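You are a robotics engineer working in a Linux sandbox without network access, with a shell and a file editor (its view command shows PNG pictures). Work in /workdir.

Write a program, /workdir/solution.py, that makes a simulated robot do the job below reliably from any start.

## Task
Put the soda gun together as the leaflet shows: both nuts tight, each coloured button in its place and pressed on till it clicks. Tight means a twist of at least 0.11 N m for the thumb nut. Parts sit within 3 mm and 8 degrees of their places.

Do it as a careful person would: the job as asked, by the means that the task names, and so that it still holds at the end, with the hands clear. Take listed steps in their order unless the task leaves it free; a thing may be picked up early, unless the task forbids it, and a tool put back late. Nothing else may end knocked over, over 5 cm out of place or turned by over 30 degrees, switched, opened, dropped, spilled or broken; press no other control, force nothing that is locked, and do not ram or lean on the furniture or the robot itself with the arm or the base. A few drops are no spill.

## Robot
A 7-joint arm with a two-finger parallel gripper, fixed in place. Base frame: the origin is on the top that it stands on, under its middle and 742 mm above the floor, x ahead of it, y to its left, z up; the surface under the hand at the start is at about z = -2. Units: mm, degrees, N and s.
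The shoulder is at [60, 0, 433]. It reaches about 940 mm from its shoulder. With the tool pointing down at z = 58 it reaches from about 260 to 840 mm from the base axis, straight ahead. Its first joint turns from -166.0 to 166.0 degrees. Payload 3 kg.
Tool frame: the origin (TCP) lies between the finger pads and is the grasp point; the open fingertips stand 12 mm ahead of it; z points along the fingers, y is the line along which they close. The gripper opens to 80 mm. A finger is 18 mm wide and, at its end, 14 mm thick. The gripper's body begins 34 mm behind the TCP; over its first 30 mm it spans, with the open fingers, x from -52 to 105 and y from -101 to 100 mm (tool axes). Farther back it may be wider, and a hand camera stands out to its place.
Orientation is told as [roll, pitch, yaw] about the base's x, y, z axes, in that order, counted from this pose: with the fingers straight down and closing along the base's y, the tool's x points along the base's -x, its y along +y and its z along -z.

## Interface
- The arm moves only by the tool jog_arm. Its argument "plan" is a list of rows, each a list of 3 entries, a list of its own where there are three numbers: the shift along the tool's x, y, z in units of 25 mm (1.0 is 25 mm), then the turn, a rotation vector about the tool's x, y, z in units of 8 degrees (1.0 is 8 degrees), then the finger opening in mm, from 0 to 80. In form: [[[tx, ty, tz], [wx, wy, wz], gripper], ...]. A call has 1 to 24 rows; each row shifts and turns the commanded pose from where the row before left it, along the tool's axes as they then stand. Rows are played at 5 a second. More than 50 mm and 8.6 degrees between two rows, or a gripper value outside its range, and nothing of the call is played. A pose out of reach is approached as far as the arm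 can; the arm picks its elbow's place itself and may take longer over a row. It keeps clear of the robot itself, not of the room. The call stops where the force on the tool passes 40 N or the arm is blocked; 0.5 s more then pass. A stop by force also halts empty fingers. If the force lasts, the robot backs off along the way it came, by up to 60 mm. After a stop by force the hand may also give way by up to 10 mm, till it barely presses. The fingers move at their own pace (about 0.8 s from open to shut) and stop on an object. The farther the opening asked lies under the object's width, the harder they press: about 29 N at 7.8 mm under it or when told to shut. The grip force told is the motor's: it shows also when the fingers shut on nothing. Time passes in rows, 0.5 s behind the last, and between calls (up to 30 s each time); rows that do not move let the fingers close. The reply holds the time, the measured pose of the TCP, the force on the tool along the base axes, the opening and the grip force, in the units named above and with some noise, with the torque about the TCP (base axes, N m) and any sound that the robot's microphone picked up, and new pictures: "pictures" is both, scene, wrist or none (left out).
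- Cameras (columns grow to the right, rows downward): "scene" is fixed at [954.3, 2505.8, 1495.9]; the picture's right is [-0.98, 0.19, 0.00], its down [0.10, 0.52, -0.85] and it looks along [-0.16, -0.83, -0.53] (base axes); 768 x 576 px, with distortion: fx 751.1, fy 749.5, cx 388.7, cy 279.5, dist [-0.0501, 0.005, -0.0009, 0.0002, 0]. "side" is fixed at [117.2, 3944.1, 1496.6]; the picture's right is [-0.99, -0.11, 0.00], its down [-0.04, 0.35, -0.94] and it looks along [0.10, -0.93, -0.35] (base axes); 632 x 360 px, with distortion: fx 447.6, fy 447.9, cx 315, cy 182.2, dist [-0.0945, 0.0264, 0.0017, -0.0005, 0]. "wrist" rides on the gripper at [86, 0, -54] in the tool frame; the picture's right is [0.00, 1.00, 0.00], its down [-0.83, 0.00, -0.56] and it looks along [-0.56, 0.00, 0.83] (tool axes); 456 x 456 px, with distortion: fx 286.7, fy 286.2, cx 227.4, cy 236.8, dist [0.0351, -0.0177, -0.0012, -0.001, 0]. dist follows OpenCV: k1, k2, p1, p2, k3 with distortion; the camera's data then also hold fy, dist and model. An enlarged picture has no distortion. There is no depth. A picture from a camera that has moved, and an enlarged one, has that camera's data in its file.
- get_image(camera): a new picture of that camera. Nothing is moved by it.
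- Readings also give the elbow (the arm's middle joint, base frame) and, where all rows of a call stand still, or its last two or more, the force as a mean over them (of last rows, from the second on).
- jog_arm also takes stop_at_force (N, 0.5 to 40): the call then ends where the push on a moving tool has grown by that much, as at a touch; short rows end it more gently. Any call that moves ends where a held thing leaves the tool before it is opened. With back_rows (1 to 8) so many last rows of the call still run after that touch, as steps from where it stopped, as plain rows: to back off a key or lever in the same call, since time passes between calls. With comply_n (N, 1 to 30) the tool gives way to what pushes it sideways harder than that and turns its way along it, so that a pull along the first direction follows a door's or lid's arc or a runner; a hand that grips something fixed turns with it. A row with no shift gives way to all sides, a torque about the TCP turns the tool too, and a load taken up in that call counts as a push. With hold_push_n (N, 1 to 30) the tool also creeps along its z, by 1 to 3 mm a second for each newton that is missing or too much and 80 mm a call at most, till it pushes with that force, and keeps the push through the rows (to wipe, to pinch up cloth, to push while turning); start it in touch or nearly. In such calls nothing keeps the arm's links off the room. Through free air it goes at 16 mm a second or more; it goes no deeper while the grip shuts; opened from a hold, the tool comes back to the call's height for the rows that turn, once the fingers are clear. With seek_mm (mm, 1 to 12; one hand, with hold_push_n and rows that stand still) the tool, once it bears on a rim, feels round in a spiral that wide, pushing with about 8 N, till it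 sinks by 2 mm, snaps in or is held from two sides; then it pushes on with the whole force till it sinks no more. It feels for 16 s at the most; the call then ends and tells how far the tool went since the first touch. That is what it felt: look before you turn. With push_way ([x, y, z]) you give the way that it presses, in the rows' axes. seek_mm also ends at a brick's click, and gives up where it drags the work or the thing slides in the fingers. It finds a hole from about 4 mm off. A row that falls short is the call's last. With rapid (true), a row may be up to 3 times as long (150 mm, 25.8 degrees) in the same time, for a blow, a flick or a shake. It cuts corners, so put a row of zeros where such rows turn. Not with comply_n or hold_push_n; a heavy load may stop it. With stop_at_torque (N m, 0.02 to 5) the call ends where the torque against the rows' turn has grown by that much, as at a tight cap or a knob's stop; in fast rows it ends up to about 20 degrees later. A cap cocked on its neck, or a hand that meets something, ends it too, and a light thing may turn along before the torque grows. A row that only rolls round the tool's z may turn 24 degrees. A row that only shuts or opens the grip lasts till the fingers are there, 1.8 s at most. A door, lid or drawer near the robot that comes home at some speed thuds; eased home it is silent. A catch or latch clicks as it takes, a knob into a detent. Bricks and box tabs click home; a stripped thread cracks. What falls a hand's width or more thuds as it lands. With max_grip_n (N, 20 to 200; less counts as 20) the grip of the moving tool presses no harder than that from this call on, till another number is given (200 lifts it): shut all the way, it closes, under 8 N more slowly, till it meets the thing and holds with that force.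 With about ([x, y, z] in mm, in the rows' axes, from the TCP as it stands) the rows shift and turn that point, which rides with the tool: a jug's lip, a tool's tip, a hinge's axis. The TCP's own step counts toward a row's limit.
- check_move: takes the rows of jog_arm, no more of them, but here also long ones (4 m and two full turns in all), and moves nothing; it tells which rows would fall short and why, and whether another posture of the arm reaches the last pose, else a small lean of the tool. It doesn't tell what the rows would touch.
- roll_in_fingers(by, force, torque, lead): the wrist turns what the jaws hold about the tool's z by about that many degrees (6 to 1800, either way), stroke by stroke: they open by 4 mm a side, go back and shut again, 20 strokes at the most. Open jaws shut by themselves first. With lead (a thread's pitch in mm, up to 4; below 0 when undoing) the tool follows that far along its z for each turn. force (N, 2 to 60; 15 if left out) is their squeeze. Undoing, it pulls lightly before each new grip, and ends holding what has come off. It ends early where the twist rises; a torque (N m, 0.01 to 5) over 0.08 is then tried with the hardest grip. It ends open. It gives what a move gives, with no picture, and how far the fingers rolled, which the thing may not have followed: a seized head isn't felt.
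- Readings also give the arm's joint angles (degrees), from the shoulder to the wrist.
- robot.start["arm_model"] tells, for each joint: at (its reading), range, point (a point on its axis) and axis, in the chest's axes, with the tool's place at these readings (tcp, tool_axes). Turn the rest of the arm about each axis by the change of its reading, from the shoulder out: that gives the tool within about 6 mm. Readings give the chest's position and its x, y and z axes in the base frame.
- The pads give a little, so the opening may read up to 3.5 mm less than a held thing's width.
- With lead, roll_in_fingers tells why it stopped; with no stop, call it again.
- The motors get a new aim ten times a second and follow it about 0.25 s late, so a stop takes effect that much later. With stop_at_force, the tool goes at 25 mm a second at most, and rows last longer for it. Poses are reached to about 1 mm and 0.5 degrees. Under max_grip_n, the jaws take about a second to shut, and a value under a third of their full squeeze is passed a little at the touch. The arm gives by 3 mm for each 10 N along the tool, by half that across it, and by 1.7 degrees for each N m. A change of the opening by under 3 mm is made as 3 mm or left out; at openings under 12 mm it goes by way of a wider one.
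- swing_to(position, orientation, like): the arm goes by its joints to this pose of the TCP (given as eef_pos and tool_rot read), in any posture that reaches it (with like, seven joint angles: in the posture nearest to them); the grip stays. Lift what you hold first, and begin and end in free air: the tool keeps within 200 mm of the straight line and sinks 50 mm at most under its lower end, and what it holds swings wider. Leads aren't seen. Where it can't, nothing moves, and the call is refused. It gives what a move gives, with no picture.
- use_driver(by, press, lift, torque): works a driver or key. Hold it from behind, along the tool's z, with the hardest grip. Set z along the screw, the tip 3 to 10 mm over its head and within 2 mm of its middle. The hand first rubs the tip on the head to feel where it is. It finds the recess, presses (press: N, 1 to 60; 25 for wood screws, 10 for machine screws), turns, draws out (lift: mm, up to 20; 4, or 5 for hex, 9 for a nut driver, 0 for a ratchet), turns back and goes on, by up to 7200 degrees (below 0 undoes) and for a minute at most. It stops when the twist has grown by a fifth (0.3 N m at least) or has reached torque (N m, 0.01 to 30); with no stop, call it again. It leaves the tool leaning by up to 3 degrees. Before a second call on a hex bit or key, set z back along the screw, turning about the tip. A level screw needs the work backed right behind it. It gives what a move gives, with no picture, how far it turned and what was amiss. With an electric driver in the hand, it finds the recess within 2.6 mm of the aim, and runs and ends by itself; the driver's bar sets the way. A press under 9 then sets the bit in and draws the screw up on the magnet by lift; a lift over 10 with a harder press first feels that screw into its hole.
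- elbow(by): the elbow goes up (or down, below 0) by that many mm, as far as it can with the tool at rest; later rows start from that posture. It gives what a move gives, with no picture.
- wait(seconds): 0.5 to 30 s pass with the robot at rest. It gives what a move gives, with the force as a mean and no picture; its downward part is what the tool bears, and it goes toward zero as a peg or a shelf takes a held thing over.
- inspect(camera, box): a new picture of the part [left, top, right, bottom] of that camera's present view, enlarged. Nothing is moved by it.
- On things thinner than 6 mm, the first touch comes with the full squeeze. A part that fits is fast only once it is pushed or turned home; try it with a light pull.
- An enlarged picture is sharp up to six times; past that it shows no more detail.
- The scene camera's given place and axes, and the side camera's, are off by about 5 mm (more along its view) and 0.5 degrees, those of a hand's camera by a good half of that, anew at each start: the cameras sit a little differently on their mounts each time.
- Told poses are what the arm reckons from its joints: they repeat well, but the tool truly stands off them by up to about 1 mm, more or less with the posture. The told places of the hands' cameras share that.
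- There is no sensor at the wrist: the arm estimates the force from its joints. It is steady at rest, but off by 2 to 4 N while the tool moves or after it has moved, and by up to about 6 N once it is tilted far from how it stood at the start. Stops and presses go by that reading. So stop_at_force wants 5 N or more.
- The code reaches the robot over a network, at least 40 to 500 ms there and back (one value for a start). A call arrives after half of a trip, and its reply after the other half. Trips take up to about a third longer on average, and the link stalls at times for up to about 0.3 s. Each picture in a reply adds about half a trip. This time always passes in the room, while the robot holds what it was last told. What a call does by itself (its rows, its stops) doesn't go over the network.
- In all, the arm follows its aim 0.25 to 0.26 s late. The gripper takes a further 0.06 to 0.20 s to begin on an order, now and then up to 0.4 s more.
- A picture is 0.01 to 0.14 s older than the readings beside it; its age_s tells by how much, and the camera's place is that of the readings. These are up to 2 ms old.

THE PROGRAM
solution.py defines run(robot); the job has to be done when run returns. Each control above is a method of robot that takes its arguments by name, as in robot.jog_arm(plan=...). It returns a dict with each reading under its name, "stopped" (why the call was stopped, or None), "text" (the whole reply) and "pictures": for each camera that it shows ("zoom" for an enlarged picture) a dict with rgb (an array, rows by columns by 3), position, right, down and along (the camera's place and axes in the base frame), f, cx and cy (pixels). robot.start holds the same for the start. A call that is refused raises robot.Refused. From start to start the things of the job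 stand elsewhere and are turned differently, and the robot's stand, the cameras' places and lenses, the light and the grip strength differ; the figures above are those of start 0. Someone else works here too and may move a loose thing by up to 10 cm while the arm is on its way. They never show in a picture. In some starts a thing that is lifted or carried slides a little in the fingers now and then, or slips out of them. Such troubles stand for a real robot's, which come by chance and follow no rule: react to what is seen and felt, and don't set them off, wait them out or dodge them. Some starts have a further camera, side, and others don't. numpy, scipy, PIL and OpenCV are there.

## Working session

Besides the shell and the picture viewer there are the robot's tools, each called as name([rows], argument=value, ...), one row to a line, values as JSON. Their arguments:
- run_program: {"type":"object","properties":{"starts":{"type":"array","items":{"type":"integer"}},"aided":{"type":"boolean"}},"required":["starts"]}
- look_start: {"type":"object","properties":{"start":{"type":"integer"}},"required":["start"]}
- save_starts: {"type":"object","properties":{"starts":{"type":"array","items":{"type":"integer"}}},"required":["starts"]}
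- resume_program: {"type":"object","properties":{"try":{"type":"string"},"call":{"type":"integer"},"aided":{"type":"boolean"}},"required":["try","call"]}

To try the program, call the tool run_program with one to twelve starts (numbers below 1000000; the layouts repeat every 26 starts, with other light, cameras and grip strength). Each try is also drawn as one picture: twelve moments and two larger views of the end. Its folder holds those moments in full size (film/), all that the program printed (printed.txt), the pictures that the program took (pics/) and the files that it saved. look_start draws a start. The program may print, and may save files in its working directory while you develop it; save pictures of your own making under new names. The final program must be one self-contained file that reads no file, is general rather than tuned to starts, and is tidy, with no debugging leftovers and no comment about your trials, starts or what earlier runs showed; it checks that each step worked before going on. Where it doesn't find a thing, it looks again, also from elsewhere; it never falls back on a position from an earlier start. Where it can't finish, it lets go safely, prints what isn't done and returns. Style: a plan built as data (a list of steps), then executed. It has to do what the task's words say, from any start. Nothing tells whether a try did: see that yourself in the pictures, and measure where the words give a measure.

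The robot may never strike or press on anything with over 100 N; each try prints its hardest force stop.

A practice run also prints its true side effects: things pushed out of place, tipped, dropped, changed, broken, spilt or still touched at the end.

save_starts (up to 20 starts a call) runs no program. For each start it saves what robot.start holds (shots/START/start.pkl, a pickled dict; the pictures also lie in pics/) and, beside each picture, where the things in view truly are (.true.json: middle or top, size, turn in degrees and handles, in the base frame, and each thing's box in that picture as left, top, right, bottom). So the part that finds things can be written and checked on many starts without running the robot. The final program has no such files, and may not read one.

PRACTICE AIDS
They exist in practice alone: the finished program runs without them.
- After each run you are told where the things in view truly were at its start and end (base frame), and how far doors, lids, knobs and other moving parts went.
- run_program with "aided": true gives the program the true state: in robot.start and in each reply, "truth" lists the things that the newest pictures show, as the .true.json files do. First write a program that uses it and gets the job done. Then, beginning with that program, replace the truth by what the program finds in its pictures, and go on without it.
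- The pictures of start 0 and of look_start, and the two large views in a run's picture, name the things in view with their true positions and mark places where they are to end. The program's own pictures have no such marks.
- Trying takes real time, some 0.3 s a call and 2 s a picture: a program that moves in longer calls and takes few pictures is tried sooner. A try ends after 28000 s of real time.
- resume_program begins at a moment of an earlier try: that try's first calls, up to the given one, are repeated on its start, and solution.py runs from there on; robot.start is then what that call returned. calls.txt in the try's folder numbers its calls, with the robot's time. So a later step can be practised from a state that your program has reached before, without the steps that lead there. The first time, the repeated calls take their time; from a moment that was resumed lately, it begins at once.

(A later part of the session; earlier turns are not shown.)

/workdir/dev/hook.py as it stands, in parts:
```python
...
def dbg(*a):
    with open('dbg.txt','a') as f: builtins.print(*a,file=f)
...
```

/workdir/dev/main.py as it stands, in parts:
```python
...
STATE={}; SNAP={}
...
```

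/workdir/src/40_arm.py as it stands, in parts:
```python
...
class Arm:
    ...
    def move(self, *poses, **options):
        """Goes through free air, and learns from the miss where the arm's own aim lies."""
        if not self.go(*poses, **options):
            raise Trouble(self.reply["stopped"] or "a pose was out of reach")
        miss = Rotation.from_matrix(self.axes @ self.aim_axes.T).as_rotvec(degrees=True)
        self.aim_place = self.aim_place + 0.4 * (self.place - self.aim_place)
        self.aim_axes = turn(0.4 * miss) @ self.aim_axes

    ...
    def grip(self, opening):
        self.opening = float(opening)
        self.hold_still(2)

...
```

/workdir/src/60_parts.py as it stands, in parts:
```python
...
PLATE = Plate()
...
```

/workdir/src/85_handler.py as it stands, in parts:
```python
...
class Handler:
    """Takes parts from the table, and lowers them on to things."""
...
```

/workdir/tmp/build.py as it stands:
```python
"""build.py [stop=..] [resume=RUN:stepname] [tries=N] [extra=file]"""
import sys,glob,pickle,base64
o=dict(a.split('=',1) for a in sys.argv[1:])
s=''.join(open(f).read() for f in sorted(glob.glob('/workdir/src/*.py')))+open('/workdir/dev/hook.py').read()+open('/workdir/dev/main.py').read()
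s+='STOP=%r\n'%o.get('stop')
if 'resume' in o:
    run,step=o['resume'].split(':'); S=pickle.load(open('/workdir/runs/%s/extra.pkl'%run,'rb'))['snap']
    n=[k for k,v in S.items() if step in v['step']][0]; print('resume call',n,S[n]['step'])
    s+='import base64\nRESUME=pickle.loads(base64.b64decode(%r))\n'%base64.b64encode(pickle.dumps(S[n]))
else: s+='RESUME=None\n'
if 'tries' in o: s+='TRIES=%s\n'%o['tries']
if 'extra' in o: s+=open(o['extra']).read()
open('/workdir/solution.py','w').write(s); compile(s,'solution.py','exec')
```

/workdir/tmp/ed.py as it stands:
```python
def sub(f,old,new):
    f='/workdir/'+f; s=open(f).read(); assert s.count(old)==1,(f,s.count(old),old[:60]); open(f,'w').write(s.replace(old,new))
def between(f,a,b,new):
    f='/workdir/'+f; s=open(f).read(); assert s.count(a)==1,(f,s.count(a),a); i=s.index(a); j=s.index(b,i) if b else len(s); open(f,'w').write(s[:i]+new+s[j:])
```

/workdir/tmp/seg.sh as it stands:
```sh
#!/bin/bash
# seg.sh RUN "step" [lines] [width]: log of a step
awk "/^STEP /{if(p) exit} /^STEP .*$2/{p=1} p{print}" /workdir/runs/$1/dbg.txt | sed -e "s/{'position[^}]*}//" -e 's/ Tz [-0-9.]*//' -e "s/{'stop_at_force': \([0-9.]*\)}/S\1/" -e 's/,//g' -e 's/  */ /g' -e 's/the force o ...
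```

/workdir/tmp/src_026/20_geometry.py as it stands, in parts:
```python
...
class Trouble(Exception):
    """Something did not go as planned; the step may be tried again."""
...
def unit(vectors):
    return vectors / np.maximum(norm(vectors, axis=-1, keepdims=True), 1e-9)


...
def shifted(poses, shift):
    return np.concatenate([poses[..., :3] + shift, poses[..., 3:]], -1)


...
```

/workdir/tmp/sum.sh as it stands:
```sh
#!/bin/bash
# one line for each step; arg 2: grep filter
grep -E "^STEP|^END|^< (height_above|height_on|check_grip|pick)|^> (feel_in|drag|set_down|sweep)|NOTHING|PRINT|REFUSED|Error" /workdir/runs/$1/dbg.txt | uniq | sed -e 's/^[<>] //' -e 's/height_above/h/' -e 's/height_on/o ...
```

```bash
cd /workdir && sed -i "s#f='/workdir/'+f#f='/workdir/'+(f if '/' in f else 'src/'+f)#g" tmp/ed.py && python3 tmp/e1.py && for r in runs/02[6-9]*; do echo -n "$(basename $r): "; grep "'stop_at_force': 33" $r/dbg.txt | sed -E 's/.*stopped in row ([0-9]+): the force on the tool (passed its limit at ([0-9]+))?.*/\1(\3)/' | sed 's/()//' | cut -c1-20 | tr '\n' ' '; echo; done
```

```text
026_start10: 21 19 20 19 19 20 
026_start15: 18 20    #1087 2478.3 jog2 20 
026_start17: 
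026_start23:    #616 1449.8 jog20 21 20 21 21 21 
026_start3: 
026_start7: 21 21 20 20 20 20 
027_start133: 11(44) 18 19 18 11(49) 19 
027_start134: 
027_start136: 22 22 22 21 22 22 
027_start141: 21 20 20 20 20 19 
027_start144: 
027_start147: 
027_start149: 21 21 20 22 20 19 
027_start151: 22 22 21 23 21 22 
027_start154: 20 21 22 21 20 21 
027_start155: 20 21 18 19 20 19 
028_start134: 20 21 22 19 22 22 
028_start144: 21 18 19 21 22 19 
028_start147: 21 21 20 21 20 22 
028_start157: 22 21 19 20 19 19 
028_start158: 20 19 19 20 20 
028_start161: 20 20 20 19 19 20 
028_start164: 22 20 20 20 20 22 
028_start165: 23 23 23 23 23 22 
028_start169: 
028_start172: 20 19 20 19 18 19 
028_start174: 20 20 19 19 21 19 
028_start178: 21 20 21 20 21 20 
029_start158: 19 20 15(46) 20 20 19 
029_start169: 22 21 21 22 21 20 
029_start182: 22 21 21 22 22 22 
029_start185: 14(56) 12 19 18 16 19 
029_start189: 21 22 20 22 20 20 
029_start193: 20 19 20 20 18 19 
029_start195: 
029_start197: 20 22 20 20 20 19 
029_start200: 22 20 19 20 
029_start202: 21 22 20 23 21 22 
029_start203: 21 20 20 22 22 22 
029_start206: 21 20 22 19 20 21 
```

```bash
cd /workdir && grep -H -B1 "held thing left" runs/02[6-9]*/dbg.txt | grep -v PRINT | grep -v '^--' | sed -E "s/\{'position[^}]*\}//; s/dbg.txt//; s/runs.//; s/ F \[.*w / w /; s/ q \[[^]]*\]//; s/the held thing.*/LEFT/" | cut -c1-170 | uniq
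```

```text
026_start10/-   #345 573.7 swing_to  [572.8, 225.6, 113.9] [0.0, -0.2, 169.9] w 9.0 33.2
026_start10/:   #346 575.2 swing_to  [515.7, 219.5, 127.9] [-0.4, 0.1, 177.0] w the measured one
027_start134/-   #360 569.3 jog2 g0  [304.7, 332.8, 18.4] [0.1, -0.1, 174.9] w 51.6 36.7
027_start134/:   #361 571.2 jog6 g0  [304.8, 332.2, 73.4] [0.0, 0.0, 174.8] w the measured one
027_start141/-< pick held [-0.1  0.  14.6] lean 0
027_start141/:   #271 428.3 swing_to  [441.1, 240.9, 113.8] [-0.1, 0.2, 137.9] w the measured one
027_start154/-   #442 1015.9 jog2 g0  [495.3, 321.1, 23.1] [0.1, 15.0, 100.0] w 17.6 33.5
027_start154/:   #443 1018.2 jog6 g0  [495.2, 320.4, 78.1] [0.1, 15.0, 100.0] w the measured one
028_start158/-   #564 1078.2 jog2 g0  [442.1, -45.2, 7.7] [-0.2, 0.0, -50.0] w 15.1 42.3
028_start158/:   #565 1079.7 jog6 g0  [441.6, -45.3, 55.0] [-0.2, 0.0, -50.1] w the measured one
028_start158/-   #890 1518.5 jog2 g0  [270.5, -155.3, 10.5] [0.1, -27.9, 120.1] w 14.7 41.6
028_start158/:   #891 1520.6 jog6 g0  [270.2, -155.0, 65.4] [0.1, -27.9, 120.1] w the measured one
028_start169/-   #326 512.2 jog2 g0  [540.9, 372.5, 32.0] [-0.2, 15.1, 60.0] w 8.8 40.7
028_start169/:   #327 514.0 jog6 g0  [541.0, 372.6, 86.3] [-0.2, 15.0, 60.0] w the measured one
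029_start158/-   #488 846.9 jog2 g0  [270.2, 278.8, 15.6] [0.0, 0.1, -10.1] w 17.6 41.4
029_start158/:   #489 848.9 jog6 g0  [269.5, 279.0, 70.8] [0.0, 0.1, -10.1] w the measured one
029_start158/-< pick held [0.2 0.  9.3] lean 0
029_start158/:   #643 1203.1 swing_to  [299.0, 221.0, 80.2] [-0.1, 0.3, 123.1] w the measured one
029_start195/-   #363 503.4 jog2 g0  [681.0, 121.1, 24.1] [0.1, 0.0, -15.9] w 51.5 42.3
029_start195/:   #364 504.9 jog6 g0  [681.2, 120.9, 60.8] [0.2, -0.1, -15.9] w the measured one
```

```bash
cd /workdir && cat > tmp/drop.py <<'E'

import random
_pick=Handler.pick
def drop(s):
    dbg('INJECT drop at',s.arm.place); s.arm.grip(min(s.arm.width+6,80)); s.arm.grip(0)
    raise Trouble('injected drop')
def pick(s,part):
    _pick(s,part)
    R=STATE.setdefault('rng',random.Random(int(abs(s.arm.mount[0])*1e6)))
    k=len(s.bench.fitted)
    if STATE.get('dropped')!=k and R.random()<(0.7 if part.kind is PLATE else 0.25):
        STATE['dropped']=k
        if R.random()<0.5:
            to=unit((s.bench.gun.origin-s.arm.place)*[1,1,0])*R.uniform(10,50)
            s.arm.move(shifted(s.arm.pose,35*Z),shifted(s.arm.pose,45*Z+to),stop_at_force=12)
        drop(s)
Handler.pick=pick
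E
python3 tmp/build.py extra=tmp/drop.py && echo ok
```

```text
ok
```

run_program(starts=[195,200,209,212,213,214,216,217,220,222,227,230], aided=true)

```text
start 195: the program ran to its end; ended at 1513 s after 846 calls; force stops 0; side effects: none; picture: runs/031_start195/film.png
truly, at the start (base frame, mm): valve middle [846.0, 149.0, 16.0], turned -2.0 degrees; valve middle [800.0, 183.0, 16.0], turned 130.0 degrees; valve middle [860.0, 203.0, 16.0], turned -124.0 degrees; valve middle [540.0, 372.0, 16.0], turned -158.0 degrees; valve middle [747.0, 44.0, 16.0], turned -110.0 degrees; valve middle [644.0, 217.0, 16.0], turned 163.0 degrees; button plate middle [681.0, 121.0, 14.0], turned 164.0 degrees; thumb nut middle [576.0, 176.0, 8.0], turned 9.0 degrees; thumb nut middle [194.0, 420.0, 8.0], turned -169.0 degrees; red button middle [330.0, 140.0, 5.0], turned 122.0 degrees; white button middle [417.0, 191.0, 5.0], turned 150.0 degrees; orange button middle [388.0, 463.0, 5.0], turned 168.0 degrees; green button middle [192.0, 326.0, 5.0], turned 148.0 degrees; blue button middle [333.0, 303.0, 5.0], turned 157.0 degrees; leaflet middle [482.0, -78.0, 121.0], turned 172.0 degrees
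truly, at the end (base frame, mm): valve middle [582.0, 286.0, 68.0], turned 107.0 degrees; valve middle [609.0, 286.0, 68.0], turned 8.0 degrees; button plate middle [583.0, 273.0, 71.0], turned -180.0 degrees; thumb nut middle [526.0, 273.0, 84.0], turned -70.0 degrees; thumb nut middle [638.0, 273.0, 84.0], turned -179.0 degrees; red button middle [609.0, 286.0, 85.0], turned 68.0 degrees; yellow button middle [609.0, 260.0, 85.0], turned 67.0 degrees; white button middle [582.0, 286.0, 85.0], turned -25.0 degrees; orange button middle [582.0, 260.0, 85.0], turned -98.0 degrees; green button middle [555.0, 286.0, 85.0], turned -166.0 degrees; blue button middle [555.0, 260.0, 85.0], turned -178.0 degrees; plate rest middle [681.0, 121.0, 5.0], turned 164.0 degrees; leaflet middle [482.0, -78.0, 121.0], turned 172.0 degrees; valve stand middle [812.0, 284.0, 5.0], turned -180.0 degrees
put in valve 1: injected drop
put in valve 4: injected drop
put in valve 4: no clear way was found
put on the button plate: injected drop
The soda gun is put together.

start 200: the program ran to its end; ended at 1600 s after 888 calls; force stops 0; side effects: gun orange is still touched; picture: runs/031_start200/film.png
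truly, at the start (base frame, mm): valve middle [757.0, 337.0, 15.0], turned 113.0 degrees; valve middle [645.0, 500.0, 15.0], turned -175.0 degrees; valve middle [486.0, 324.0, 15.0], turned -29.0 degrees; valve middle [493.0, 447.0, 15.0], turned 151.0 degrees; valve middle [554.0, 420.0, 15.0], turned -84.0 degrees; valve middle [481.0, 232.0, 18.0], turned -104.0 degrees; button plate middle [642.0, 102.0, 13.0], turned -122.0 degrees; thumb nut middle [351.0, 241.0, 6.0], turned -78.0 degrees; thumb nut middle [224.0, 42.0, 6.0], turned 155.0 degrees; red button middle [470.0, -27.0, 3.0], turned 83.0 degrees; orange button middle [347.0, -242.0, 3.0], turned 31.0 degrees; blue button middle [504.0, -61.0, 3.0], turned 87.0 degrees; leaflet middle [760.0, -55.0, 122.0], turned -121.0 degrees
truly, at the end (base frame, mm): 
put in valve 1: injected drop
put in valve 2: injected drop
put in valve 5: no clear way was found
put in valve 5: injected drop
put in valve 5: the valve is no longer where it was
put on the yellow button: injected drop
put on the orange button: injected drop
put on the orange button: the button did not go on
put on the orange button: no clear way was found
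put on the orange button: the button is still in the hand
put on the orange button: the button is still in the hand
put on the orange button: the button is still in the hand
put on the orange button: the button is still in the hand
Not done: put on the orange button; press the orange button home; put on the blue button; press the blue button home; put on the red button; press the red button home; put on the white button; press the white button home; put on the green button; press the green button home; take the hand away

start 209: the program ran to its end; ended at 1446 s after 774 calls; force stops 0; side effects: none; picture: runs/031_start209/film.png
truly, at the start (base frame, mm): valve middle [438.0, 210.0, 14.0], turned -165.0 degrees; valve middle [544.0, 349.0, 11.0], turned -120.0 degrees; valve middle [433.0, 435.0, 11.0], turned 174.0 degrees; valve middle [567.0, 401.0, 11.0], turned 19.0 degrees; valve middle [318.0, 226.0, 11.0], turned -169.0 degrees; valve middle [380.0, 325.0, 11.0], turned -82.0 degrees; button plate middle [696.0, 196.0, 9.0], turned -121.0 degrees; thumb nut middle [323.0, -107.0, 2.0], turned -100.0 degrees; thumb nut middle [434.0, 310.0, 2.0], turned 169.0 degrees; red button middle [531.0, 18.0, -1.0], turned 148.0 degrees; yellow button middle [547.0, 122.0, -1.0], turned 45.0 degrees; white button middle [260.0, -139.0, -1.0], turned -19.0 degrees; orange button middle [501.0, -94.0, -1.0], turned -12.0 degrees; green button middle [456.0, -109.0, -1.0], turned 146.0 degrees; blue button middle [496.0, -17.0, -1.0], turned -123.0 degrees; valve stand middle [636.0, 344.0, 0.0], turned -132.0 degrees
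truly, at the end (base frame, mm): valve middle [498.0, 194.0, 63.0], turned -160.0 degrees; valve middle [480.0, 174.0, 63.0], turned -85.0 degrees; valve middle [518.0, 177.0, 63.0], turned 176.0 degrees; valve middle [462.0, 154.0, 63.0], turned 164.0 degrees; valve middle [500.0, 156.0, 63.0], turned 177.0 degrees; valve middle [482.0, 136.0, 63.0], turned -83.0 degrees; button plate middle [490.0, 165.0, 66.0], turned -132.0 degrees; thumb nut middle [527.0, 207.0, 78.0], turned -71.0 degrees; thumb nut middle [453.0, 123.0, 78.0], turned 169.0 degrees; red button middle [569.0, 166.0, -1.0], turned 156.0 degrees; yellow button middle [518.0, 177.0, 80.0], turned 36.0 degrees; white button middle [260.0, -139.0, -1.0], turned -19.0 degrees; orange button middle [500.0, 156.0, 80.0], turned -18.0 degrees; green button middle [456.0, -109.0, -1.0], turned 146.0 degrees; blue button middle [482.0, 136.0, 80.0], turned -120.0 degrees; plate rest middle [696.0, 196.0, 0.0], turned -121.0 degrees
put in valve 4: injected drop
put on the button plate: injected drop
put on the yellow button: the fingers missed the button
put on the yellow button: injected drop
put on the red button: injected drop
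put on the red button: the button was not found
put on the red button: the button was not found
put on the red button: the button was not found
put on the red button: the button was not found
put on the red button: the button was not found
put on the red button: the button was not found
Not done: put on the red button; press the red button home; put on the white button; press the white button home; put on the green button; press the green button home; take the hand away

start 212: the program ran to its end; ended at 1653 s after 1148 calls; force stops 0; side effects: none; picture: runs/031_start212/film.png
truly, at the start (base frame, mm): valve middle [168.0, 355.0, 10.0], turned -178.0 degrees; valve middle [498.0, 371.0, 10.0], turned -144.0 degrees; valve middle [459.0, 294.0, 10.0], turned 86.0 degrees; valve middle [416.0, 101.0, 10.0], turned 92.0 degrees; valve middle [464.0, 333.0, 10.0], turned 115.0 degrees; valve middle [403.0, 183.0, 13.0], turned -34.0 degrees; button plate middle [305.0, 333.0, 8.0], turned -5.0 degrees; thumb nut middle [297.0, 62.0, 1.0], turned -71.0 degrees; thumb nut middle [793.0, 231.0, 1.0], turned 40.0 degrees; red button middle [798.0, 337.0, -2.0], turned -124.0 degrees; yellow button middle [534.0, 378.0, -2.0], turned 78.0 degrees; white button middle [727.0, 92.0, -2.0], turned 102.0 degrees; orange button middle [518.0, 54.0, -2.0], turned -49.0 degrees; green button middle [552.0, 99.0, -2.0], turned -9.0 degrees; blue button middle [514.0, 322.0, -2.0], turned 132.0 degrees
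truly, at the end (base frame, mm): 
put in valve 1: injected drop
put in valve 4: injected drop
put on the button plate: injected drop
put on the button plate: the button plate was not found
put on the button plate: the button plate was not found
put on the button plate: the button plate was not found
put on the button plate: the button plate was not found
put on the button plate: the button plate was not found
put on the button plate: the button plate is no longer where it was
Not done: put on the button plate; put on thumb nut 1; run down thumb nut 1; tighten thumb nut 1; put on thumb nut 2; run down thumb nut 2; tighten thumb nut 2; put on the yellow button; press the yellow button home; put on the orange button; press the orange button home; put on the blue button; press the blue button home; put on the red button; press the red button home; put on the white button; press the white button home; put on the green button; press the green button home; take the hand away

start 213: the program ran to its end; ended at 1634 s after 1078 calls; force stops 0; side effects: none; picture: runs/031_start213/film.png
truly, at the start (base frame, mm): 
truly, at the end (base frame, mm): 
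put in valve 5: injected drop
put on the button plate: injected drop
put on the button plate: the held thing left the tool; the commanded pose is now the measured one
put on the button plate: the button plate was not found
put on the button plate: the button plate was not found
put on the button plate: the button plate was not found
put on the button plate: the button plate was not found
put on the button plate: the button plate was not found
Not done: put on the button plate; put on thumb nut 1; run down thumb nut 1; tighten thumb nut 1; put on thumb nut 2; run down thumb nut 2; tighten thumb nut 2; put on the yellow button; press the yellow button home; put on the orange button; press the orange button home; put on the blue button; press the blue button home; put on the red button; press the red button home; put on the white button; press the white button home; put on the green button; press the green button home; take the hand away

start 214: the program ran to its end; ended at 2479 s after 1537 calls; force stops 0; side effects: gun valve on the floor; picture: runs/031_start214/film.png
truly, at the start (base frame, mm): valve middle [868.0, 174.0, 10.0], turned -105.0 degrees; valve middle [706.0, 221.0, 10.0], turned -61.0 degrees; valve middle [654.0, 381.0, 10.0], turned 34.0 degrees; valve middle [792.0, 138.0, 10.0], turned -120.0 degrees; button plate middle [682.0, 141.0, 8.0], turned -158.0 degrees; thumb nut middle [474.0, 461.0, 1.0], turned 110.0 degrees; thumb nut middle [567.0, 410.0, 1.0], turned 113.0 degrees; yellow button middle [543.0, 137.0, -2.0], turned 1.0 degrees; white button middle [387.0, 101.0, -2.0], turned 133.0 degrees; blue button middle [507.0, 157.0, -2.0], turned -35.0 degrees; leaflet middle [455.0, -67.0, 131.0], turned 179.0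 degrees; plate rest middle [682.0, 141.0, -2.0], turned -158.0 degrees
truly, at the end (base frame, mm): valve middle [604.0, 246.0, 62.0], turned -165.0 degrees; valve middle [577.0, 248.0, 62.0], turned 60.0 degrees; valve middle [605.0, 272.0, 62.0], turned -120.0 degrees; valve middle [578.0, 274.0, 62.0], turned -17.0 degrees; valve middle [1065.0, 1131.0, -742.0], turned 33.0 degrees; valve middle [550.0, 249.0, 62.0], turned -115.0 degrees; button plate middle [682.0, 141.0, 8.0], turned -158.0 degrees; thumb nut middle [474.0, 461.0, 1.0], turned 110.0 degrees; thumb nut middle [567.0, 410.0, 1.0], turned 113.0 degrees; red button middle [275.0, 209.0, -2.0], turned -42.0 degrees; yellow button middle [543.0, 137.0, -2.0], turned 1.0 degrees; white button middle [387.0, 101.0, -2.0], turned 133.0 degrees; orange button middle [319.0, 305.0, -2.0], turned -118.0 degrees; green button middle [281.0, 146.0, -2.0], turned -37.0 degrees; blue button middle [507.0, 157.0, -2.0], turned -35.0 degrees; plate rest middle [682.0, 141.0, -2.0], turned -158.0 degrees
put in valve 2: injected drop
put in valve 4: injected drop
put in valve 5: stopped in row 6: the held thing left the tool; the commanded pose is now the measured one
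put in valve 6: the valve was not found
put in valve 6: the valve was not found
put in valve 6: the valve was not found
put in valve 6: the valve was not found
put in valve 6: the valve was not found
put in valve 6: the valve was not found
put in valve 6: the valve was not found
Not done: put in valve 6; put on the button plate; put on thumb nut 1; run down thumb nut 1; tighten thumb nut 1; put on thumb nut 2; run down thumb nut 2; tighten thumb nut 2; put on the yellow button; press the yellow button home; put on the orange button; press the orange button home; put on the blue button; press the blue button home; put on the red button; press the red button home; put on the white button; press the white button home; put on the green button; press the green button home; take the hand away

start 216: the program ran to its end; ended at 699 s after 393 calls; force stops 0; side effects: none; picture: runs/031_start216/film.png
truly, at the start (base frame, mm): valve middle [750.0, 472.0, 10.0], turned 38.0 degrees; valve middle [352.0, 355.0, 10.0], turned -173.0 degrees; valve middle [628.0, 615.0, 10.0], turned -23.0 degrees; valve middle [548.0, 424.0, 10.0], turned -83.0 degrees; valve middle [752.0, 378.0, 10.0], turned 148.0 degrees; valve middle [553.0, 116.0, 10.0], turned -90.0 degrees; button plate middle [634.0, 260.0, 10.0], turned -162.0 degrees; thumb nut middle [749.0, 320.0, 2.0], turned 114.0 degrees; thumb nut middle [515.0, 44.0, 2.0], turned 57.0 degrees; red button middle [324.0, 310.0, -1.0], turned -80.0 degrees; white button middle [593.0, 164.0, -1.0], turned 106.0 degrees; orange button middle [447.0, -4.0, -1.0], turned 159.0 degrees; blue button middle [373.0, 9.0, -1.0], turned -138.0 degrees; leaflet middle [748.0, 46.0, 135.0], turned -134.0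 degrees; plate rest middle [634.0, 260.0, 0.0], turned -162.0 degrees
truly, at the end (base frame, mm): 
put in valve 5: injected drop
put in valve 6: no clear way was found
put in valve 6: no clear way was found
put in valve 6: no clear way was found
put in valve 6: no clear way was found
put in valve 6: no clear way was found
put in valve 6: no clear way was found
put in valve 6: no clear way was found
Not done: put in valve 6; put on the button plate; put on thumb nut 1; run down thumb nut 1; tighten thumb nut 1; put on thumb nut 2; run down thumb nut 2; tighten thumb nut 2; put on the yellow button; press the yellow button home; put on the orange button; press the orange button home; put on the blue button; press the blue button home; put on the red button; press the red button home; put on the white button; press the white button home; put on the green button; press the green button home; take the hand away

start 217: the program ran to its end; ended at 801 s after 511 calls; force stops 0; side effects: none; picture: runs/031_start217/film.png
truly, at the start (base frame, mm): valve middle [386.0, -448.0, 16.0], turned -137.0 degrees; valve middle [242.0, -633.0, 16.0], turned -145.0 degrees; valve middle [149.0, -596.0, 16.0], turned 9.0 degrees; valve middle [290.0, -641.0, 16.0], turned -111.0 degrees; valve middle [422.0, -389.0, 16.0], turned -15.0 degrees; valve middle [293.0, -480.0, 19.0], turned 12.0 degrees; button plate middle [272.0, -725.0, 15.0], turned 138.0 degrees; thumb nut middle [370.0, -398.0, 8.0], turned -48.0 degrees
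truly, at the end (base frame, mm): 
put in valve 6: injected drop
put on the button plate: injected drop
put on the button plate: the button plate had to be drawn clear first
put on the button plate: the button plate had to be drawn clear first
put on the button plate: the button plate had to be drawn clear first
put on the button plate: the button plate had to be drawn clear first
put on the button plate: the button plate had to be drawn clear first
put on the button plate: the button plate had to be drawn clear first
Not done: put on the button plate; put on thumb nut 1; run down thumb nut 1; tighten thumb nut 1; put on thumb nut 2; run down thumb nut 2; tighten thumb nut 2; put on the yellow button; press the yellow button home; put on the orange button; press the orange button home; put on the blue button; press the blue button home; put on the red button; press the red button home; put on the white button; press the white button home; put on the green button; press the green button home; take the hand away

start 220: the program ran to its end; ended at 1642 s after 872 calls; force stops 1, the hardest at 40 N; side effects: gun red is still touched; picture: runs/031_start220/film.png
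truly, at the start (base frame, mm): 
truly, at the end (base frame, mm): 
put in valve 2: injected drop
put in valve 6: no clear way was found
put on the button plate: injected drop
put on the yellow button: injected drop
put on the red button: injected drop
put on the red button: the button had to be drawn clear first
put on the red button: the button had to be drawn clear first
put on the red button: no clear way was found
put on the red button: no clear way was found
put on the red button: the button is still in the hand
put on the red button: the button is still in the hand
Not done: put on the red button; press the red button home; put on the white button; press the white button home; put on the green button; press the green button home; take the hand away

start 222: the program ran to its end; ended at 1383 s after 776 calls; force stops 0; side effects: gun orange is still touched; picture: runs/031_start222/film.png
truly, at the start (base frame, mm): 
truly, at the end (base frame, mm): button plate middle [424.0, 270.0, 73.0], turned -176.0 degrees; thumb nut middle [480.0, 274.0, 85.0], turned 96.0 degrees; orange button middle [120.0, 380.0, 62.0], turned -81.0 degrees
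put in valve 1: injected drop
put in valve 1: no clear way was found
put in valve 6: injected drop
put on the button plate: injected drop
put on thumb nut 2: injected drop
put on the orange button: injected drop
put on the orange button: no clear way was found
put on the orange button: the button is still in the hand
put on the orange button: the button is still in the hand
put on the orange button: the button is still in the hand
put on the orange button: the button is still in the hand
put on the orange button: the button is still in the hand
Not done: put on the orange button; press the orange button home; put on the blue button; press the blue button home; put on the red button; press the red button home; put on the white button; press the white button home; put on the green button; press the green button home; take the hand away

start 227: the program ran to its end; ended at 1618 s after 845 calls; force stops 0; side effects: none; picture: runs/031_start227/film.png
truly, at the start (base frame, mm): valve middle [191.0, 698.0, 11.0], turned -54.0 degrees; valve middle [182.0, 462.0, 14.0], turned 31.0 degrees; valve middle [405.0, 380.0, 11.0], turned 121.0 degrees; valve middle [387.0, 449.0, 11.0], turned -90.0 degrees; valve middle [296.0, 504.0, 14.0], turned -46.0 degrees; valve middle [349.0, 490.0, 11.0], turned 155.0 degrees; button plate middle [389.0, 615.0, 10.0], turned -65.0 degrees; thumb nut middle [438.0, 324.0, 2.0], turned -160.0 degrees; thumb nut middle [259.0, 235.0, 2.0], turned -88.0 degrees; red button middle [272.0, 106.0, -1.0], turned 157.0 degrees; yellow button middle [165.0, 263.0, -1.0], turned 151.0 degrees; white button middle [199.0, 154.0, -1.0], turned -170.0 degrees; orange button middle [349.0, 87.0, -1.0], turned 127.0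 degrees; green button middle [433.0, 159.0, -1.0], turned 81.0 degrees; blue button middle [298.0, 162.0, -1.0], turned -92.0 degrees; valve stand middle [270.0, 702.0, 0.0], turned -96.0 degrees
truly, at the end (base frame, mm): button plate middle [258.0, 473.0, 66.0], turned -96.0 degrees; thumb nut middle [264.0, 528.0, 78.0], turned -134.0 degrees; thumb nut middle [253.0, 417.0, 78.0], turned -106.0 degrees; red button middle [248.0, 501.0, 79.0], turned 159.0 degrees; yellow button middle [274.0, 498.0, 79.0], turned -86.0 degrees; white button middle [246.0, 474.0, 79.0], turned -80.0 degrees; orange button middle [271.0, 471.0, 79.0], turned -146.0 degrees; green button middle [243.0, 447.0, 79.0], turned -170.0 degrees; blue button middle [269.0, 444.0, 79.0], turned 177.0 degrees; plate rest middle [389.0, 615.0, 0.0], turned -65.0 degrees; leaflet middle [624.0, 515.0, 131.0], turned -96.0 degrees; valve stand middle [270.0, 702.0, 0.0], turned -96.0 degrees
put in valve 4: injected drop
put in valve 4: the valve is no longer where it was
put on the yellow button: injected drop
The soda gun is put together.

start 230: the program ran to its end; ended at 1679 s after 859 calls; force stops 0; side effects: none; picture: runs/031_start230/film.png
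truly, at the start (base frame, mm): valve middle [574.0, -365.0, 16.0], turned 173.0 degrees; valve middle [392.0, -375.0, 16.0], turned -151.0 degrees; valve middle [441.0, -321.0, 16.0], turned 78.0 degrees; valve middle [539.0, -384.0, 16.0], turned -25.0 degrees; valve middle [566.0, -116.0, 16.0], turned 38.0 degrees; valve middle [864.0, -268.0, 16.0], turned 36.0 degrees; button plate middle [679.0, -331.0, 14.0], turned -173.0 degrees; thumb nut middle [481.0, -347.0, 7.0], turned -143.0 degrees; thumb nut middle [313.0, -379.0, 7.0], turned -124.0 degrees; orange button middle [539.0, -335.0, 4.0], turned 176.0 degrees; blue button middle [501.0, -404.0, 4.0], turned -153.0 degrees; plate rest middle [679.0, -331.0, 4.0], turned -173.0 degrees; valve stand middle [728.0, -231.0, 5.0], turned 180.0 degrees; leaflet middle [522.0, -580.0, 136.0], turned -177.0 degrees
truly, at the end (base frame, mm): valve middle [498.0, -227.0, 68.0], turned 163.0 degrees; valve middle [498.0, -253.0, 68.0], turned 135.0 degrees; valve middle [524.0, -227.0, 68.0], turned 97.0 degrees; valve middle [471.0, -227.0, 68.0], turned 105.0 degrees; valve middle [471.0, -253.0, 68.0], turned 27.0 degrees; valve middle [525.0, -253.0, 68.0], turned -135.0 degrees; button plate middle [498.0, -240.0, 71.0], turned 180.0 degrees; thumb nut middle [554.0, -240.0, 83.0], turned 163.0 degrees; thumb nut middle [442.0, -240.0, 83.0], turned 96.0 degrees; red button middle [524.0, -227.0, 85.0], turned -126.0 degrees; yellow button middle [525.0, -253.0, 85.0], turned 133.0 degrees; white button middle [498.0, -227.0, 85.0], turned -150.0 degrees; orange button middle [498.0, -253.0, 85.0], turned 101.0 degrees; green button middle [471.0, -227.0, 85.0], turned 169.0 degrees; blue button middle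 [471.0, -253.0, 85.0], turned 113.0 degrees; valve stand middle [728.0, -231.0, 5.0], turned 180.0 degrees
put in valve 5: injected drop
put in valve 6: no clear way was found
put on the button plate: injected drop
put on thumb nut 1: injected drop
put on the green button: injected drop
The soda gun is put together.
```

```bash
cd /workdir && tmp/seg.sh 031_start216 "put in valve 5" 40 170 | grep -vE "swing_to|pic "; tmp/seg.sh 031_start216 "put in valve 6" 14 200; grep "^< examine" runs/031_start216/dbg.txt | cut -c1-70
```

```text
STEP put in valve 5 call 318 real 763
> pick valve+1 [297.6 -68.9 -52.3] s0.55
 #319 569.2 jog2 g80 [506.9 327.0 130.8] [-0.1 0.2 167.8] F [-0.9 -0.5 -0.7] w 79.9 0.0 q [33 32 2 124 -4 23 -128]
 #321 check every row is in reach
> look_again valve+1 [297.6 -68.9 -52.3] s0.55
< look_again valve+1 [297.3 -69.1 -52.3] s0.57
 #324 576.7 jog2 g28 [748.1 471.5 81.3] [-0.3 28.0 -160.0] F [0.7 -0.7 -0.2] w 27.8 0.1 q [37 76 -5 57 -8 19 -155]
 #325 579.7 jog2 g28 S12 [748.1 470.3 30.0] [-0.3 28.0 -160.0] F [0.8 -0.2 2.3] w 27.8 0.1 q [36 86 -4 45 -9 21 -154]
 #326 581.2 jog3 g28 S12 [748.3 471.2 26.6] [-0.3 28.0 -160.0] F [1.1 -0.6 1.0] w 27.8 0.0 q [36 88 -4 43 -8 22 -154]
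 #327 582.9 jog2 g0 [748.2 471.3 26.4] [0.2 27.7 -159.8] F [1.1 -0.6 1.0] w 8.9 29.7 q [36 88 -4 42 -9 23 -154]
 #328 585.1 jog6 g0 [748.0 471.1 81.4] [0.2 27.7 -159.8] F [0.1 -0.3 -1.9] w 8.9 30.1 q [37 76 -4 57 -10 20 -154]
< pick held [-6.8 0. 15.4] lean 28
 #329 588.7 jog2 g0 S12 [723.7 455.3 126.7] [0.2 27.7 -159.8] F [-0.5 0.9 -0.4] w 8.9 29.9 q [39 62 -6 76 -9 15 -154]
INJECT drop at [723.7 455.3 126.7]
 #330 590.0 jog2 g14.9 [723.8 455.0 126.2] [0.2 27.7 -159.8] F [-0.5 0.8 -0.7] w 14.8 0.0 q [39 62 -6 76 -9 15 -154] heard: thud
 #331 591.6 jog2 g0 [723.8 454.9 126.2] [0.2 27.7 -159.8] F [-0.6 0.7 -0.3] w 0.0 23.9 q [39 62 -6 76 -9 15 -154]
PRINT put in valve 5: injected drop
> recover
 #332 592.9 jog2 g0 [723.8 455.0 126.2] [0.2 27.7 -159.8] F [-0.4 0.7 -0.6] w 0.0 23.8 q [39 62 -6 76 -9 15 -154]
> examine valve+1 [268.8 -61.8 -60. ] s1.00
 #333 594.8 jog2 g80 [723.8 455.0 126.1] [0.2 27.7 -159.8] F [-0.3 1.0 -0.3] w 79.5 0.0 q [39 62 -6 76 -9 15 -154]
< examine NOTHING
> sweep 
< sweep valve+0 [313.2 -87.8 -64.1] s0.51
> examine valve+0 [313.2 -87.8 -64.1] s0.51
< examine valve+0 [312.9 -87.6 -63.9] s0.56 [232. 219. 213.]
STEP put in valve 6 call 372 real 825
> pick valve+0 [312.9 -87.6 -63.9] s0.56
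 #373 662.2 jog2 g80 [488.5 306.3 129.8] [-0.2 0.8 2.6] F [-0.8 -1.0 -1.4] w 79.9 0.1 q [35 29 0 129 0 21 32]
> drag valve+0 [312.9 -87.6 -63.9] s0.56
 #374 664.4 jog2 g0 [488.5 306.3 129.8] [-0.2 0.8 2.6] F [-0.9 -1.1 -1.5] w 0.0 22.7 q [35 29 0 129 0 21 32]
PRINT put in valve 6: no clear way was found
> recover
 #375 665.7 jog2 g0 [488.5 306.3 129.8] [-0.2 0.8 2.6] F [-1.0 -1.2 -1.3] w 0.0 23.3 q [35 29 0 129 0 21 32]
> pick valve+0 [312.9 -87.6 -63.9] s0.56
 #376 668.0 jog2 g80 [488.5 306.3 129.8] [-0.2 0.8 2.6] F [-0.9 -1.0 -1.3] w 79.9 0.0 q [35 29 0 129 0 21 32]
> drag valve+0 [312.9 -87.6 -63.9] s0.56
 #377 670.0 jog2 g0 [488.5 306.3 129.8] [-0.2 0.8 2.6] F [-0.6 -0.9 -1.4] w 0.0 23.5 q [35 29 0 129 0 21 32]
PRINT put in valve 6: no clear way was found
> recover
< examine button plate+1 [  62.6 -125.8  -52.3] s0.84 [199. 181. 174.]
< examine button+1 [-298.5 -101.6  -63.4] s0.72 [ 63.  90. 205.]
< examine button+1 [-224.4  205.5  -63.3] s0.73 [204. 172.  25.]
< examine button+1 [ -36.5 -160.4  -63.5] s0.72 [212. 193. 184.]
< examine button+1 [-349.7  -44.5  -63.4] s0.70 [ 57. 139.  77.]
< examine button+1 [-257.9 -165.2  -63.3] s0.74 [212. 107.  22.]
< examine button+1 [-109.4  136.8  -63.7] s0.69 [227.  82.  40.]
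< examine thumb nut+1 [-177.4 -183.8  -60.2] s0.53 [158. 146. 135.]
< examine valve+1 [ 229.1 -133.3  -52. ] s0.58 [144. 135. 132.]
< examine valve+1 [ -97.9 -163.   -51.9] s0.59 [162. 142. 134.]
< examine thumb nut+1 [ 184.3 -170.4  -60.2] s0.57 [184. 205. 203.]
< examine valve+1 [297.6 -68.9 -52.3] s0.55 [138. 130. 126.]
< examine valve+1 [321.2 117.  -51.9] s0.60 [154. 145. 147.]
< examine valve+1 [-57.5 146.4 -52. ] s0.59 [144. 138. 146.]
< examine valve+1 [126.1  48.5 -52. ] s0.55 [140. 134. 137.]
< examine NOTHING
< examine valve+0 [312.9 -87.6 -63.9] s0.56 [232. 219. 213.]
```

```bash
cd /workdir && tmp/seg.sh 031_start222 "put on the orange" 75 170 | grep -vE "pic " | tail -42; echo; tmp/sum.sh 031_start220 "red button|valve 6" 900;  tmp/sum.sh 031_start200 "orange button|valve 5" 900; tmp/sum.sh 031_start230 "valve 6" 900
```

```text
< examine button-1 [-294.6 133.1 -63.5] s0.59 [75. 25. 7.]
> pick button-1 [-294.6 133.1 -63.5] s0.59
 #712 1312.7 swing_to [119.7 383.6 120.6] [-0.1 -0.1 104.8] F [-1.2 -0.2 -2.3] w 79.9 0.2 q [81 19 0 155 0 4 -23]
 #713 1316.9 swing_to [121.9 382.0 119.7] [0.0 -28.2 -123.4] F [-2.3 0.1 1.3] w 79.9 0.1 q [66 25 10 138 6 43 -166]
 #714 1317.9 swing_to [121.8 383.0 72.2] [0.1 -28.2 -123.5] F [-3.0 -2.5 -0.1] w 79.9 0.1 q [66 33 10 135 5 38 -165]
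 #715 check every row is in reach
> look_again button-1 [-294.6 133.1 -63.5] s0.59
< look_again button-1 [-294.5 132.9 -63.5] s0.48
 #718 1320.6 jog2 g34 [121.7 382.8 72.4] [0.0 -28.1 -123.5] F [-3.0 -2.5 -0.1] w 34.3 0.0 q [66 33 10 135 5 38 -165]
 #719 1323.3 jog2 g34 S12 [121.4 382.4 20.4] [0.1 -28.1 -123.5] F [-3.1 -0.8 1.2] w 34.3 0.1 q [66 42 9 131 3 33 -164]
 #720 1324.2 jog2 g34 S12 [122.2 382.5 17.4] [0.1 -28.1 -123.5] F [-2.7 -0.9 0.9] w 34.3 0.1 q [66 42 9 131 3 33 -164]
 #721 1325.6 jog2 g0 [122.4 382.4 17.3] [0.1 -28.1 -123.5] F [-2.9 -1.5 0.8] w 15.7 24.8 q [66 42 9 131 3 33 -165]
 #722 1327.4 jog6 g0 [121.7 381.7 72.9] [0.1 -28.1 -123.5] F [-1.6 -1.0 -0.5] w 15.7 24.9 q [65 33 11 135 4 38 -165]
< pick held [ 3.4 0. 10.3] lean 152
PRINT put on the orange button: no clear way was found
> recover
 #723 1328.4 jog2 g0 [121.7 381.7 72.6] [0.1 -28.1 -123.5] F [-1.6 -1.0 -0.5] w 15.7 25.5 q [65 33 11 135 4 38 -165]
> check_grip
< check_grip held [ 3.7 0.1 10.2] lean 152
> set_down
> recover
 #726 1331.6 jog2 g0 [121.7 381.7 72.6] [0.1 -28.1 -123.5] F [-1.6 -0.9 -0.5] w 15.7 24.8 q [65 33 11 135 4 38 -165]
> check_grip
< check_grip held [ 3.7 0.1 10.2] lean 152
> set_down
> recover
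 #729 1334.7 jog2 g0 [121.7 381.7 72.6] [0.1 -28.1 -123.5] F [-1.6 -0.9 -0.5] w 15.7 25.1 q [65 33 11 135 4 38 -165]
> check_grip
< check_grip held [ 3.7 0.1 10.2] lean 152
> set_down
> sweep 
PRINT put on the orange button: the button is still in the hand
> recover
 #732 1337.8 jog2 g0 [121.7 381.8 72.6] [0.1 -28.1 -123.5] F [-1.6 -1.0 -0.5] w 15.7 24.9 q [65 33 11 135 4 38 -165]
> check_grip
< check_grip held [ 3.7 0.1 10.2] lean 152
> set_down
> recover
 #735 1341.0 jog2 g0 [121.7 381.8 72.6] [0.1 -28.1 -123.5] F [-1.6 -0.9 -0.5] w 15.4 25.2 q [65 33 11 135 4 38 -165]
> check_grip
< check_grip held [ 3.7 0.2 10.2] lean 152
> set_down

 valve 6 #370;pk [ 2.7 0. 13.3] 118;PRINT valve 6: no clear way was found;cg [ 2.4 0. 13.2] 117;set_down;pk [-8.7 0. 12.3] 75;cg [-9. 0.3 12. ] 75;h 8.1;on 1.0 s0.60;
 red button #732;pk [0.4 0. 8.1] 0;PRINT red button: injected drop;examine NOTHING;sweep ;drag button+0 [-192.4 77.6 -62.9] s0.48;PRINT red button: button had to be drawn clear first;drag button+0 [-196.6 94.7 -62.4] s0.50;PRINT red button: button had to be drawn clear first;pk [-2.4 0. 10.3] 135;PRINT red button: no clear way was found;cg [-2.5 0.3 10.2] 135;set_down;pk [-0.4 0. 7.8] 75;PRINT red button: no clear way was found;cg [-0.6 0.4 8.7] 76;set_down;cg [-0.6 0.4 8.7] 75;set_down;cg [-0.6 0.4 8.7] 76;set_down;sweep ;PRINT red button: button is still in hand;cg [-0.6 0.4 8.7] 76;set_down;cg [-0.6 0.4 8.7] 76;set_down;cg [-0.6 0.4 8.7] 76;set_down;sweep ;PRINT red button: button is still in hand;cg [-0.5 0.4 8.7] 76;set_down;cg [-0.6 0.4 8.7] 76;set_down;cg [-0.6 0.4 8.7] 76;set_down;PRINT Not done: red button; press red button home; put on white button; press white button home; put

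 valve 5 #384;pk [13.6 0. 6. ] 75;PRINT valve 5: no clear way was found;cg [14.1 -0.1 5.9] 75;set_down;pk [-5.4 0. 14.6] 62;PRINT valve 5: injected drop;examine NOTHING;sweep ;PRINT valve 5: valve is no longer where it was;examine NOTHING;sweep ;pk [-5.3 0. 14.4] 62;cg [-5.2 -0.1 15.2] 62;h 19.4;feel_in;h 3.0;on 0.0 s0.69;
 orange button #759;pk [-0.1 0. 8.8] 0;PRINT orange button: injected drop;pk [0.3 0. 9.1] -0;cg [ 0.7 -0.1 9.1] 4;h 9.8;feel_in;h 9.0;PRINT orange button: button did not go on;cg [-0.4 -0.5 9.2] 5;set_down;on inf s0.11;pk [ 3.8 0. 10.6] 152;PRINT orange button: no clear way was found;cg [ 2.6 -0.2 11.3] 152;set_down;cg [ 2.6 -0.2 11.4] 152;set_down;cg [ 2.6 -0.1 11.3] 152;set_down;PRINT orange button: button is still in hand;cg [ 2.6 -0.2 11.3] 152;set_down;cg [ 2.6 -0.1 11.3] 152;set_down;cg [ 2.6 -0.2 11.3] 152;set_down;PRINT orange button: button is still in hand;cg [ 2.6 -0.2 11.4] 152;set_down;cg [ 2.6 -0.1 11.3] 152;set_down;cg [ 2.6 -0.2 11.3] 152;set_down;PRINT orange button: button is still in hand;cg [ 2.6 -0.1 11.3] 152;set_down;cg [ 2.6 -0.2 11.3] 152;set_down;cg [ 2.6 -0.1 11.3] 152;set_down;PRINT orange button: button is still in hand;cg [ 2.6 -0.3 11.4] 152;set_down;cg [ 2

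 valve 6 #372;pk [-8.7 0. 7.9] 90;PRINT valve 6: no clear way was found;cg [-8.6 -0.2 7.9] 90;set_down;pk [-8.6 0. 11.5] 75;cg [-8.8 0.3 12. ] 75;h 8.2;on 1.1 s0.61;
```

```bash
cd /workdir && cat tmp/v2.py; tmp/seg.sh 031_start209 "put on the red" 400 170 | grep -vE "swing_to|jog|check |^> (sweep|recover)" | head -40; tmp/seg.sh 031_start212 "button plate" 2000 170 | grep -vE "swing_to|jog|check |^> (sweep|recover)|pic .* sweep" | head -50
```

```text
"""v2.py cols w RUN:idx ... pictures from several runs with the best logged fit"""
exec(open('/workdir/tmp/off.py').read())
def unpack(d): return Part(**dict(d,kind={k.name:k for k in KINDS}[d['kind']]))
ims=[];lab=[]
for a in sys.argv[3:]:
    run,idx=a.split('@'); S,ex,gun=load(run)
    for i in eval('list(np.r_[%s])'%idx):
        s=S[i]; im=bgr(s); sc=0
        if s.l.get('parts'):
            p=max((unpack(r) for _,r in s.l['parts']),key=lambda p:p.score); sc=p.score; dots(im,s,p.edges(s.eye)[0][::2])
        ims.append(im); lab.append('%s %d %s %.2f'%(run[9:],i,s.tag[:8],sc))
w=int(sys.argv[2]); mont(ims,'tmp/a.png',int(sys.argv[1]),(w,w),lab)
STEP put on the red button call 735 real 1418
> pick button+1 [ -83.4 -128.9 -63.4] s0.67
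> look_again button+1 [ -83.4 -128.9 -63.4] s0.67
 #741 pic 137 look_again
< look_again button+1 [ -83.2 -128.8 -63.4] s0.67
< pick held [0.3 0. 8.4] lean -0
INJECT drop at [530.3 17.6 62.7]
PRINT put on the red button: injected drop
> examine button+1 [ -83.6 -127.9 -60. ] s1.00
 #753 pic 138 examine
 #756 pic 139 examine
< examine NOTHING
 #759 pic 140 sweep
 #762 pic 141 sweep
< sweep button+1 [ 54.7 -57.3 -64.5] s0.42 | button-1 [ 53.3 -59. -63.9] s0.42 | button+0 [-163.5 7.3 -62.1] s0.23
> examine button+1 [ 54.7 -57.3 -64.5] s0.42
 #765 pic 142 examine
 #768 pic 143 examine
< examine button+1 [ 52.8 -57.8 -63.7] s0.58 [67. 7. 5.]
PRINT put on the red button: the button was not found
PRINT put on the red button: the button was not found
PRINT put on the red button: the button was not found
PRINT put on the red button: the button was not found
PRINT put on the red button: the button was not found
PRINT put on the red button: the button was not found
PRINT Not done: put on the red button; press the red button home; put on the white button; press the white button home; put on the green button; press the green button ho
END real 1456
STEP put on the button plate call 399 real 751
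> pick button plate+1 [ 135.1 -125.6 -54.4] s0.84
> look_again button plate+1 [ 135.1 -125.6 -54.4] s0.84
 #405 pic 93 look_again
< look_again button plate+1 [ 135.4 -126.2 -54.4] s0.82
< pick held [ 0.4 0. 11.1] lean -0
INJECT drop at [337.6 309.2 117.3]
PRINT put on the button plate: injected drop
> examine button plate+1 [105.9 -99.1 -60. ] s1.00
 #418 pic 94 examine
 #421 pic 95 examine
< examine NOTHING
< sweep 
< sweep button plate+1 [103.4 -70.3 -55.1] s0.47 | button plate+1 [103.7 -47.1 -66.3] s0.21
> examine button plate+1 [103.4 -70.3 -55.1] s0.47
 #507 pic 122 examine
 #510 pic 123 examine
< examine NOTHING
< sweep 
< sweep 
PRINT put on the button plate: the button plate was not found
< sweep button plate+1 [103.4 -70.3 -54.4] s0.39
> examine button plate+1 [103.4 -70.3 -54.4] s0.39
 #632 pic 162 examine
 #635 pic 163 examine
 #638 pic 164 examine
< examine NOTHING
< sweep 
< sweep 
PRINT put on the button plate: the button plate was not found
< sweep button plate+1 [103.2 -70.4 -54.8] s0.46
> examine button plate+1 [103.2 -70.4 -54.8] s0.46
 #760 pic 203 examine
 #763 pic 204 examine
< examine NOTHING
< sweep 
< sweep 
PRINT put on the button plate: the button plate was not found
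< sweep button plate+1 [101.6 -69.3 -52.9] s0.24
> examine button plate+1 [101.6 -69.3 -52.9] s0.24
 #883 pic 243 examine
 #886 pic 244 examine
 #889 pic 245 examine
< examine NOTHING
< sweep 
< sweep 
PRINT put on the button plate: the button plate was not found
< sweep button plate+1 [101.9 -69.9 -54.5] s0.29
> examine button plate+1 [101.9 -69.9 -54.5] s0.29
 #1014 pic 284 examine
```

```bash
cd /workdir && for r in 213 217; do tmp/seg.sh 031_start$r "button plate" 2000 130 | grep -vE "swing_to|jog|check |^> (sweep|recover|examine|look)|pic .* sweep|^< sweep $" | head -24; echo; done
```

```text
STEP put on the button plate call 389 real 759
> pick button plate+1 [ 178.2 -143. -52.1] s0.81
 #394 pic 91 look_again
< look_again button plate+1 [ 178.2 -143. -52.1] s0.83
< pick held [-0.1 0. 9.7] lean -0
INJECT drop at [663.8 240.3 128.9]
PRINT put on the button plate: injected drop
 #407 pic 92 examine
 #410 pic 93 examine
< examine button plate+1 [ 158.3 -128.4 -52.4] s0.84 [239. 233. 218.]
> pick button plate+1 [ 158.3 -128.4 -52.4] s0.84
 #414 pic 94 look_again
< look_again button plate+1 [ 158.2 -128.4 -52.4] s0.82
< pick held [-0.1 0. 10.2] lean 0
PRINT put on the button plate: the held thing left the tool; the commanded pose is now the measured one
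 #425 pic 95 examine
 #428 pic 96 examine
< examine NOTHING
< sweep button plate+1 [ 124.6 -101.2 -64.8] s0.28
 #437 pic 99 examine
 #440 pic 100 examine
< examine NOTHING
PRINT put on the button plate: the button plate was not found
PRINT put on the button plate: the button plate was not found

STEP put on the button plate call 405 real 808
> pick button plate+1 [ 108.4 -154.4 -54. ] s0.43
 #409 pic 95 look_again
< look_again button plate+1 [ 108.6 -154.7 -54. ] s0.43
< pick held [ 0.2 0. 10.5] lean 0
INJECT drop at [ 254.6 -668.9 124.7]
PRINT put on the button plate: injected drop
 #422 pic 96 examine
 #425 pic 97 examine
 #428 pic 98 examine
< examine button plate+1 [ 86.2 -102.7 -67.3] s0.41 [199. 178. 203.]
> pick button plate+1 [ 86.2 -102.7 -67.3] s0.41
> drag button plate+1 [ 86.2 -102.7 -67.3] s0.41
PRINT put on the button plate: the button plate had to be drawn clear first
 #440 pic 99 examine
 #443 pic 100 examine
< examine button plate+1 [ 98.8 -98.1 -67.4] s0.82 [203. 183. 175.]
> pick button plate+1 [ 98.8 -98.1 -67.4] s0.82
> drag button plate+1 [ 98.8 -98.1 -67.4] s0.82
PRINT put on the button plate: the button plate had to be drawn clear first
 #455 pic 101 examine
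 #458 pic 102 examine
< examine button plate+1 [ 86.4 -93.7 -67.2] s0.83 [192. 182. 186.]
> pick button plate+1 [ 86.4 -93.7 -67.2] s0.83
```

```bash
cd /workdir && python3 tmp/v2.py 4 330 031_start212@94,95,122,123 031_start213@95,96,99,100 031_start217@95,99,101,102
```

```text
(no output)
```

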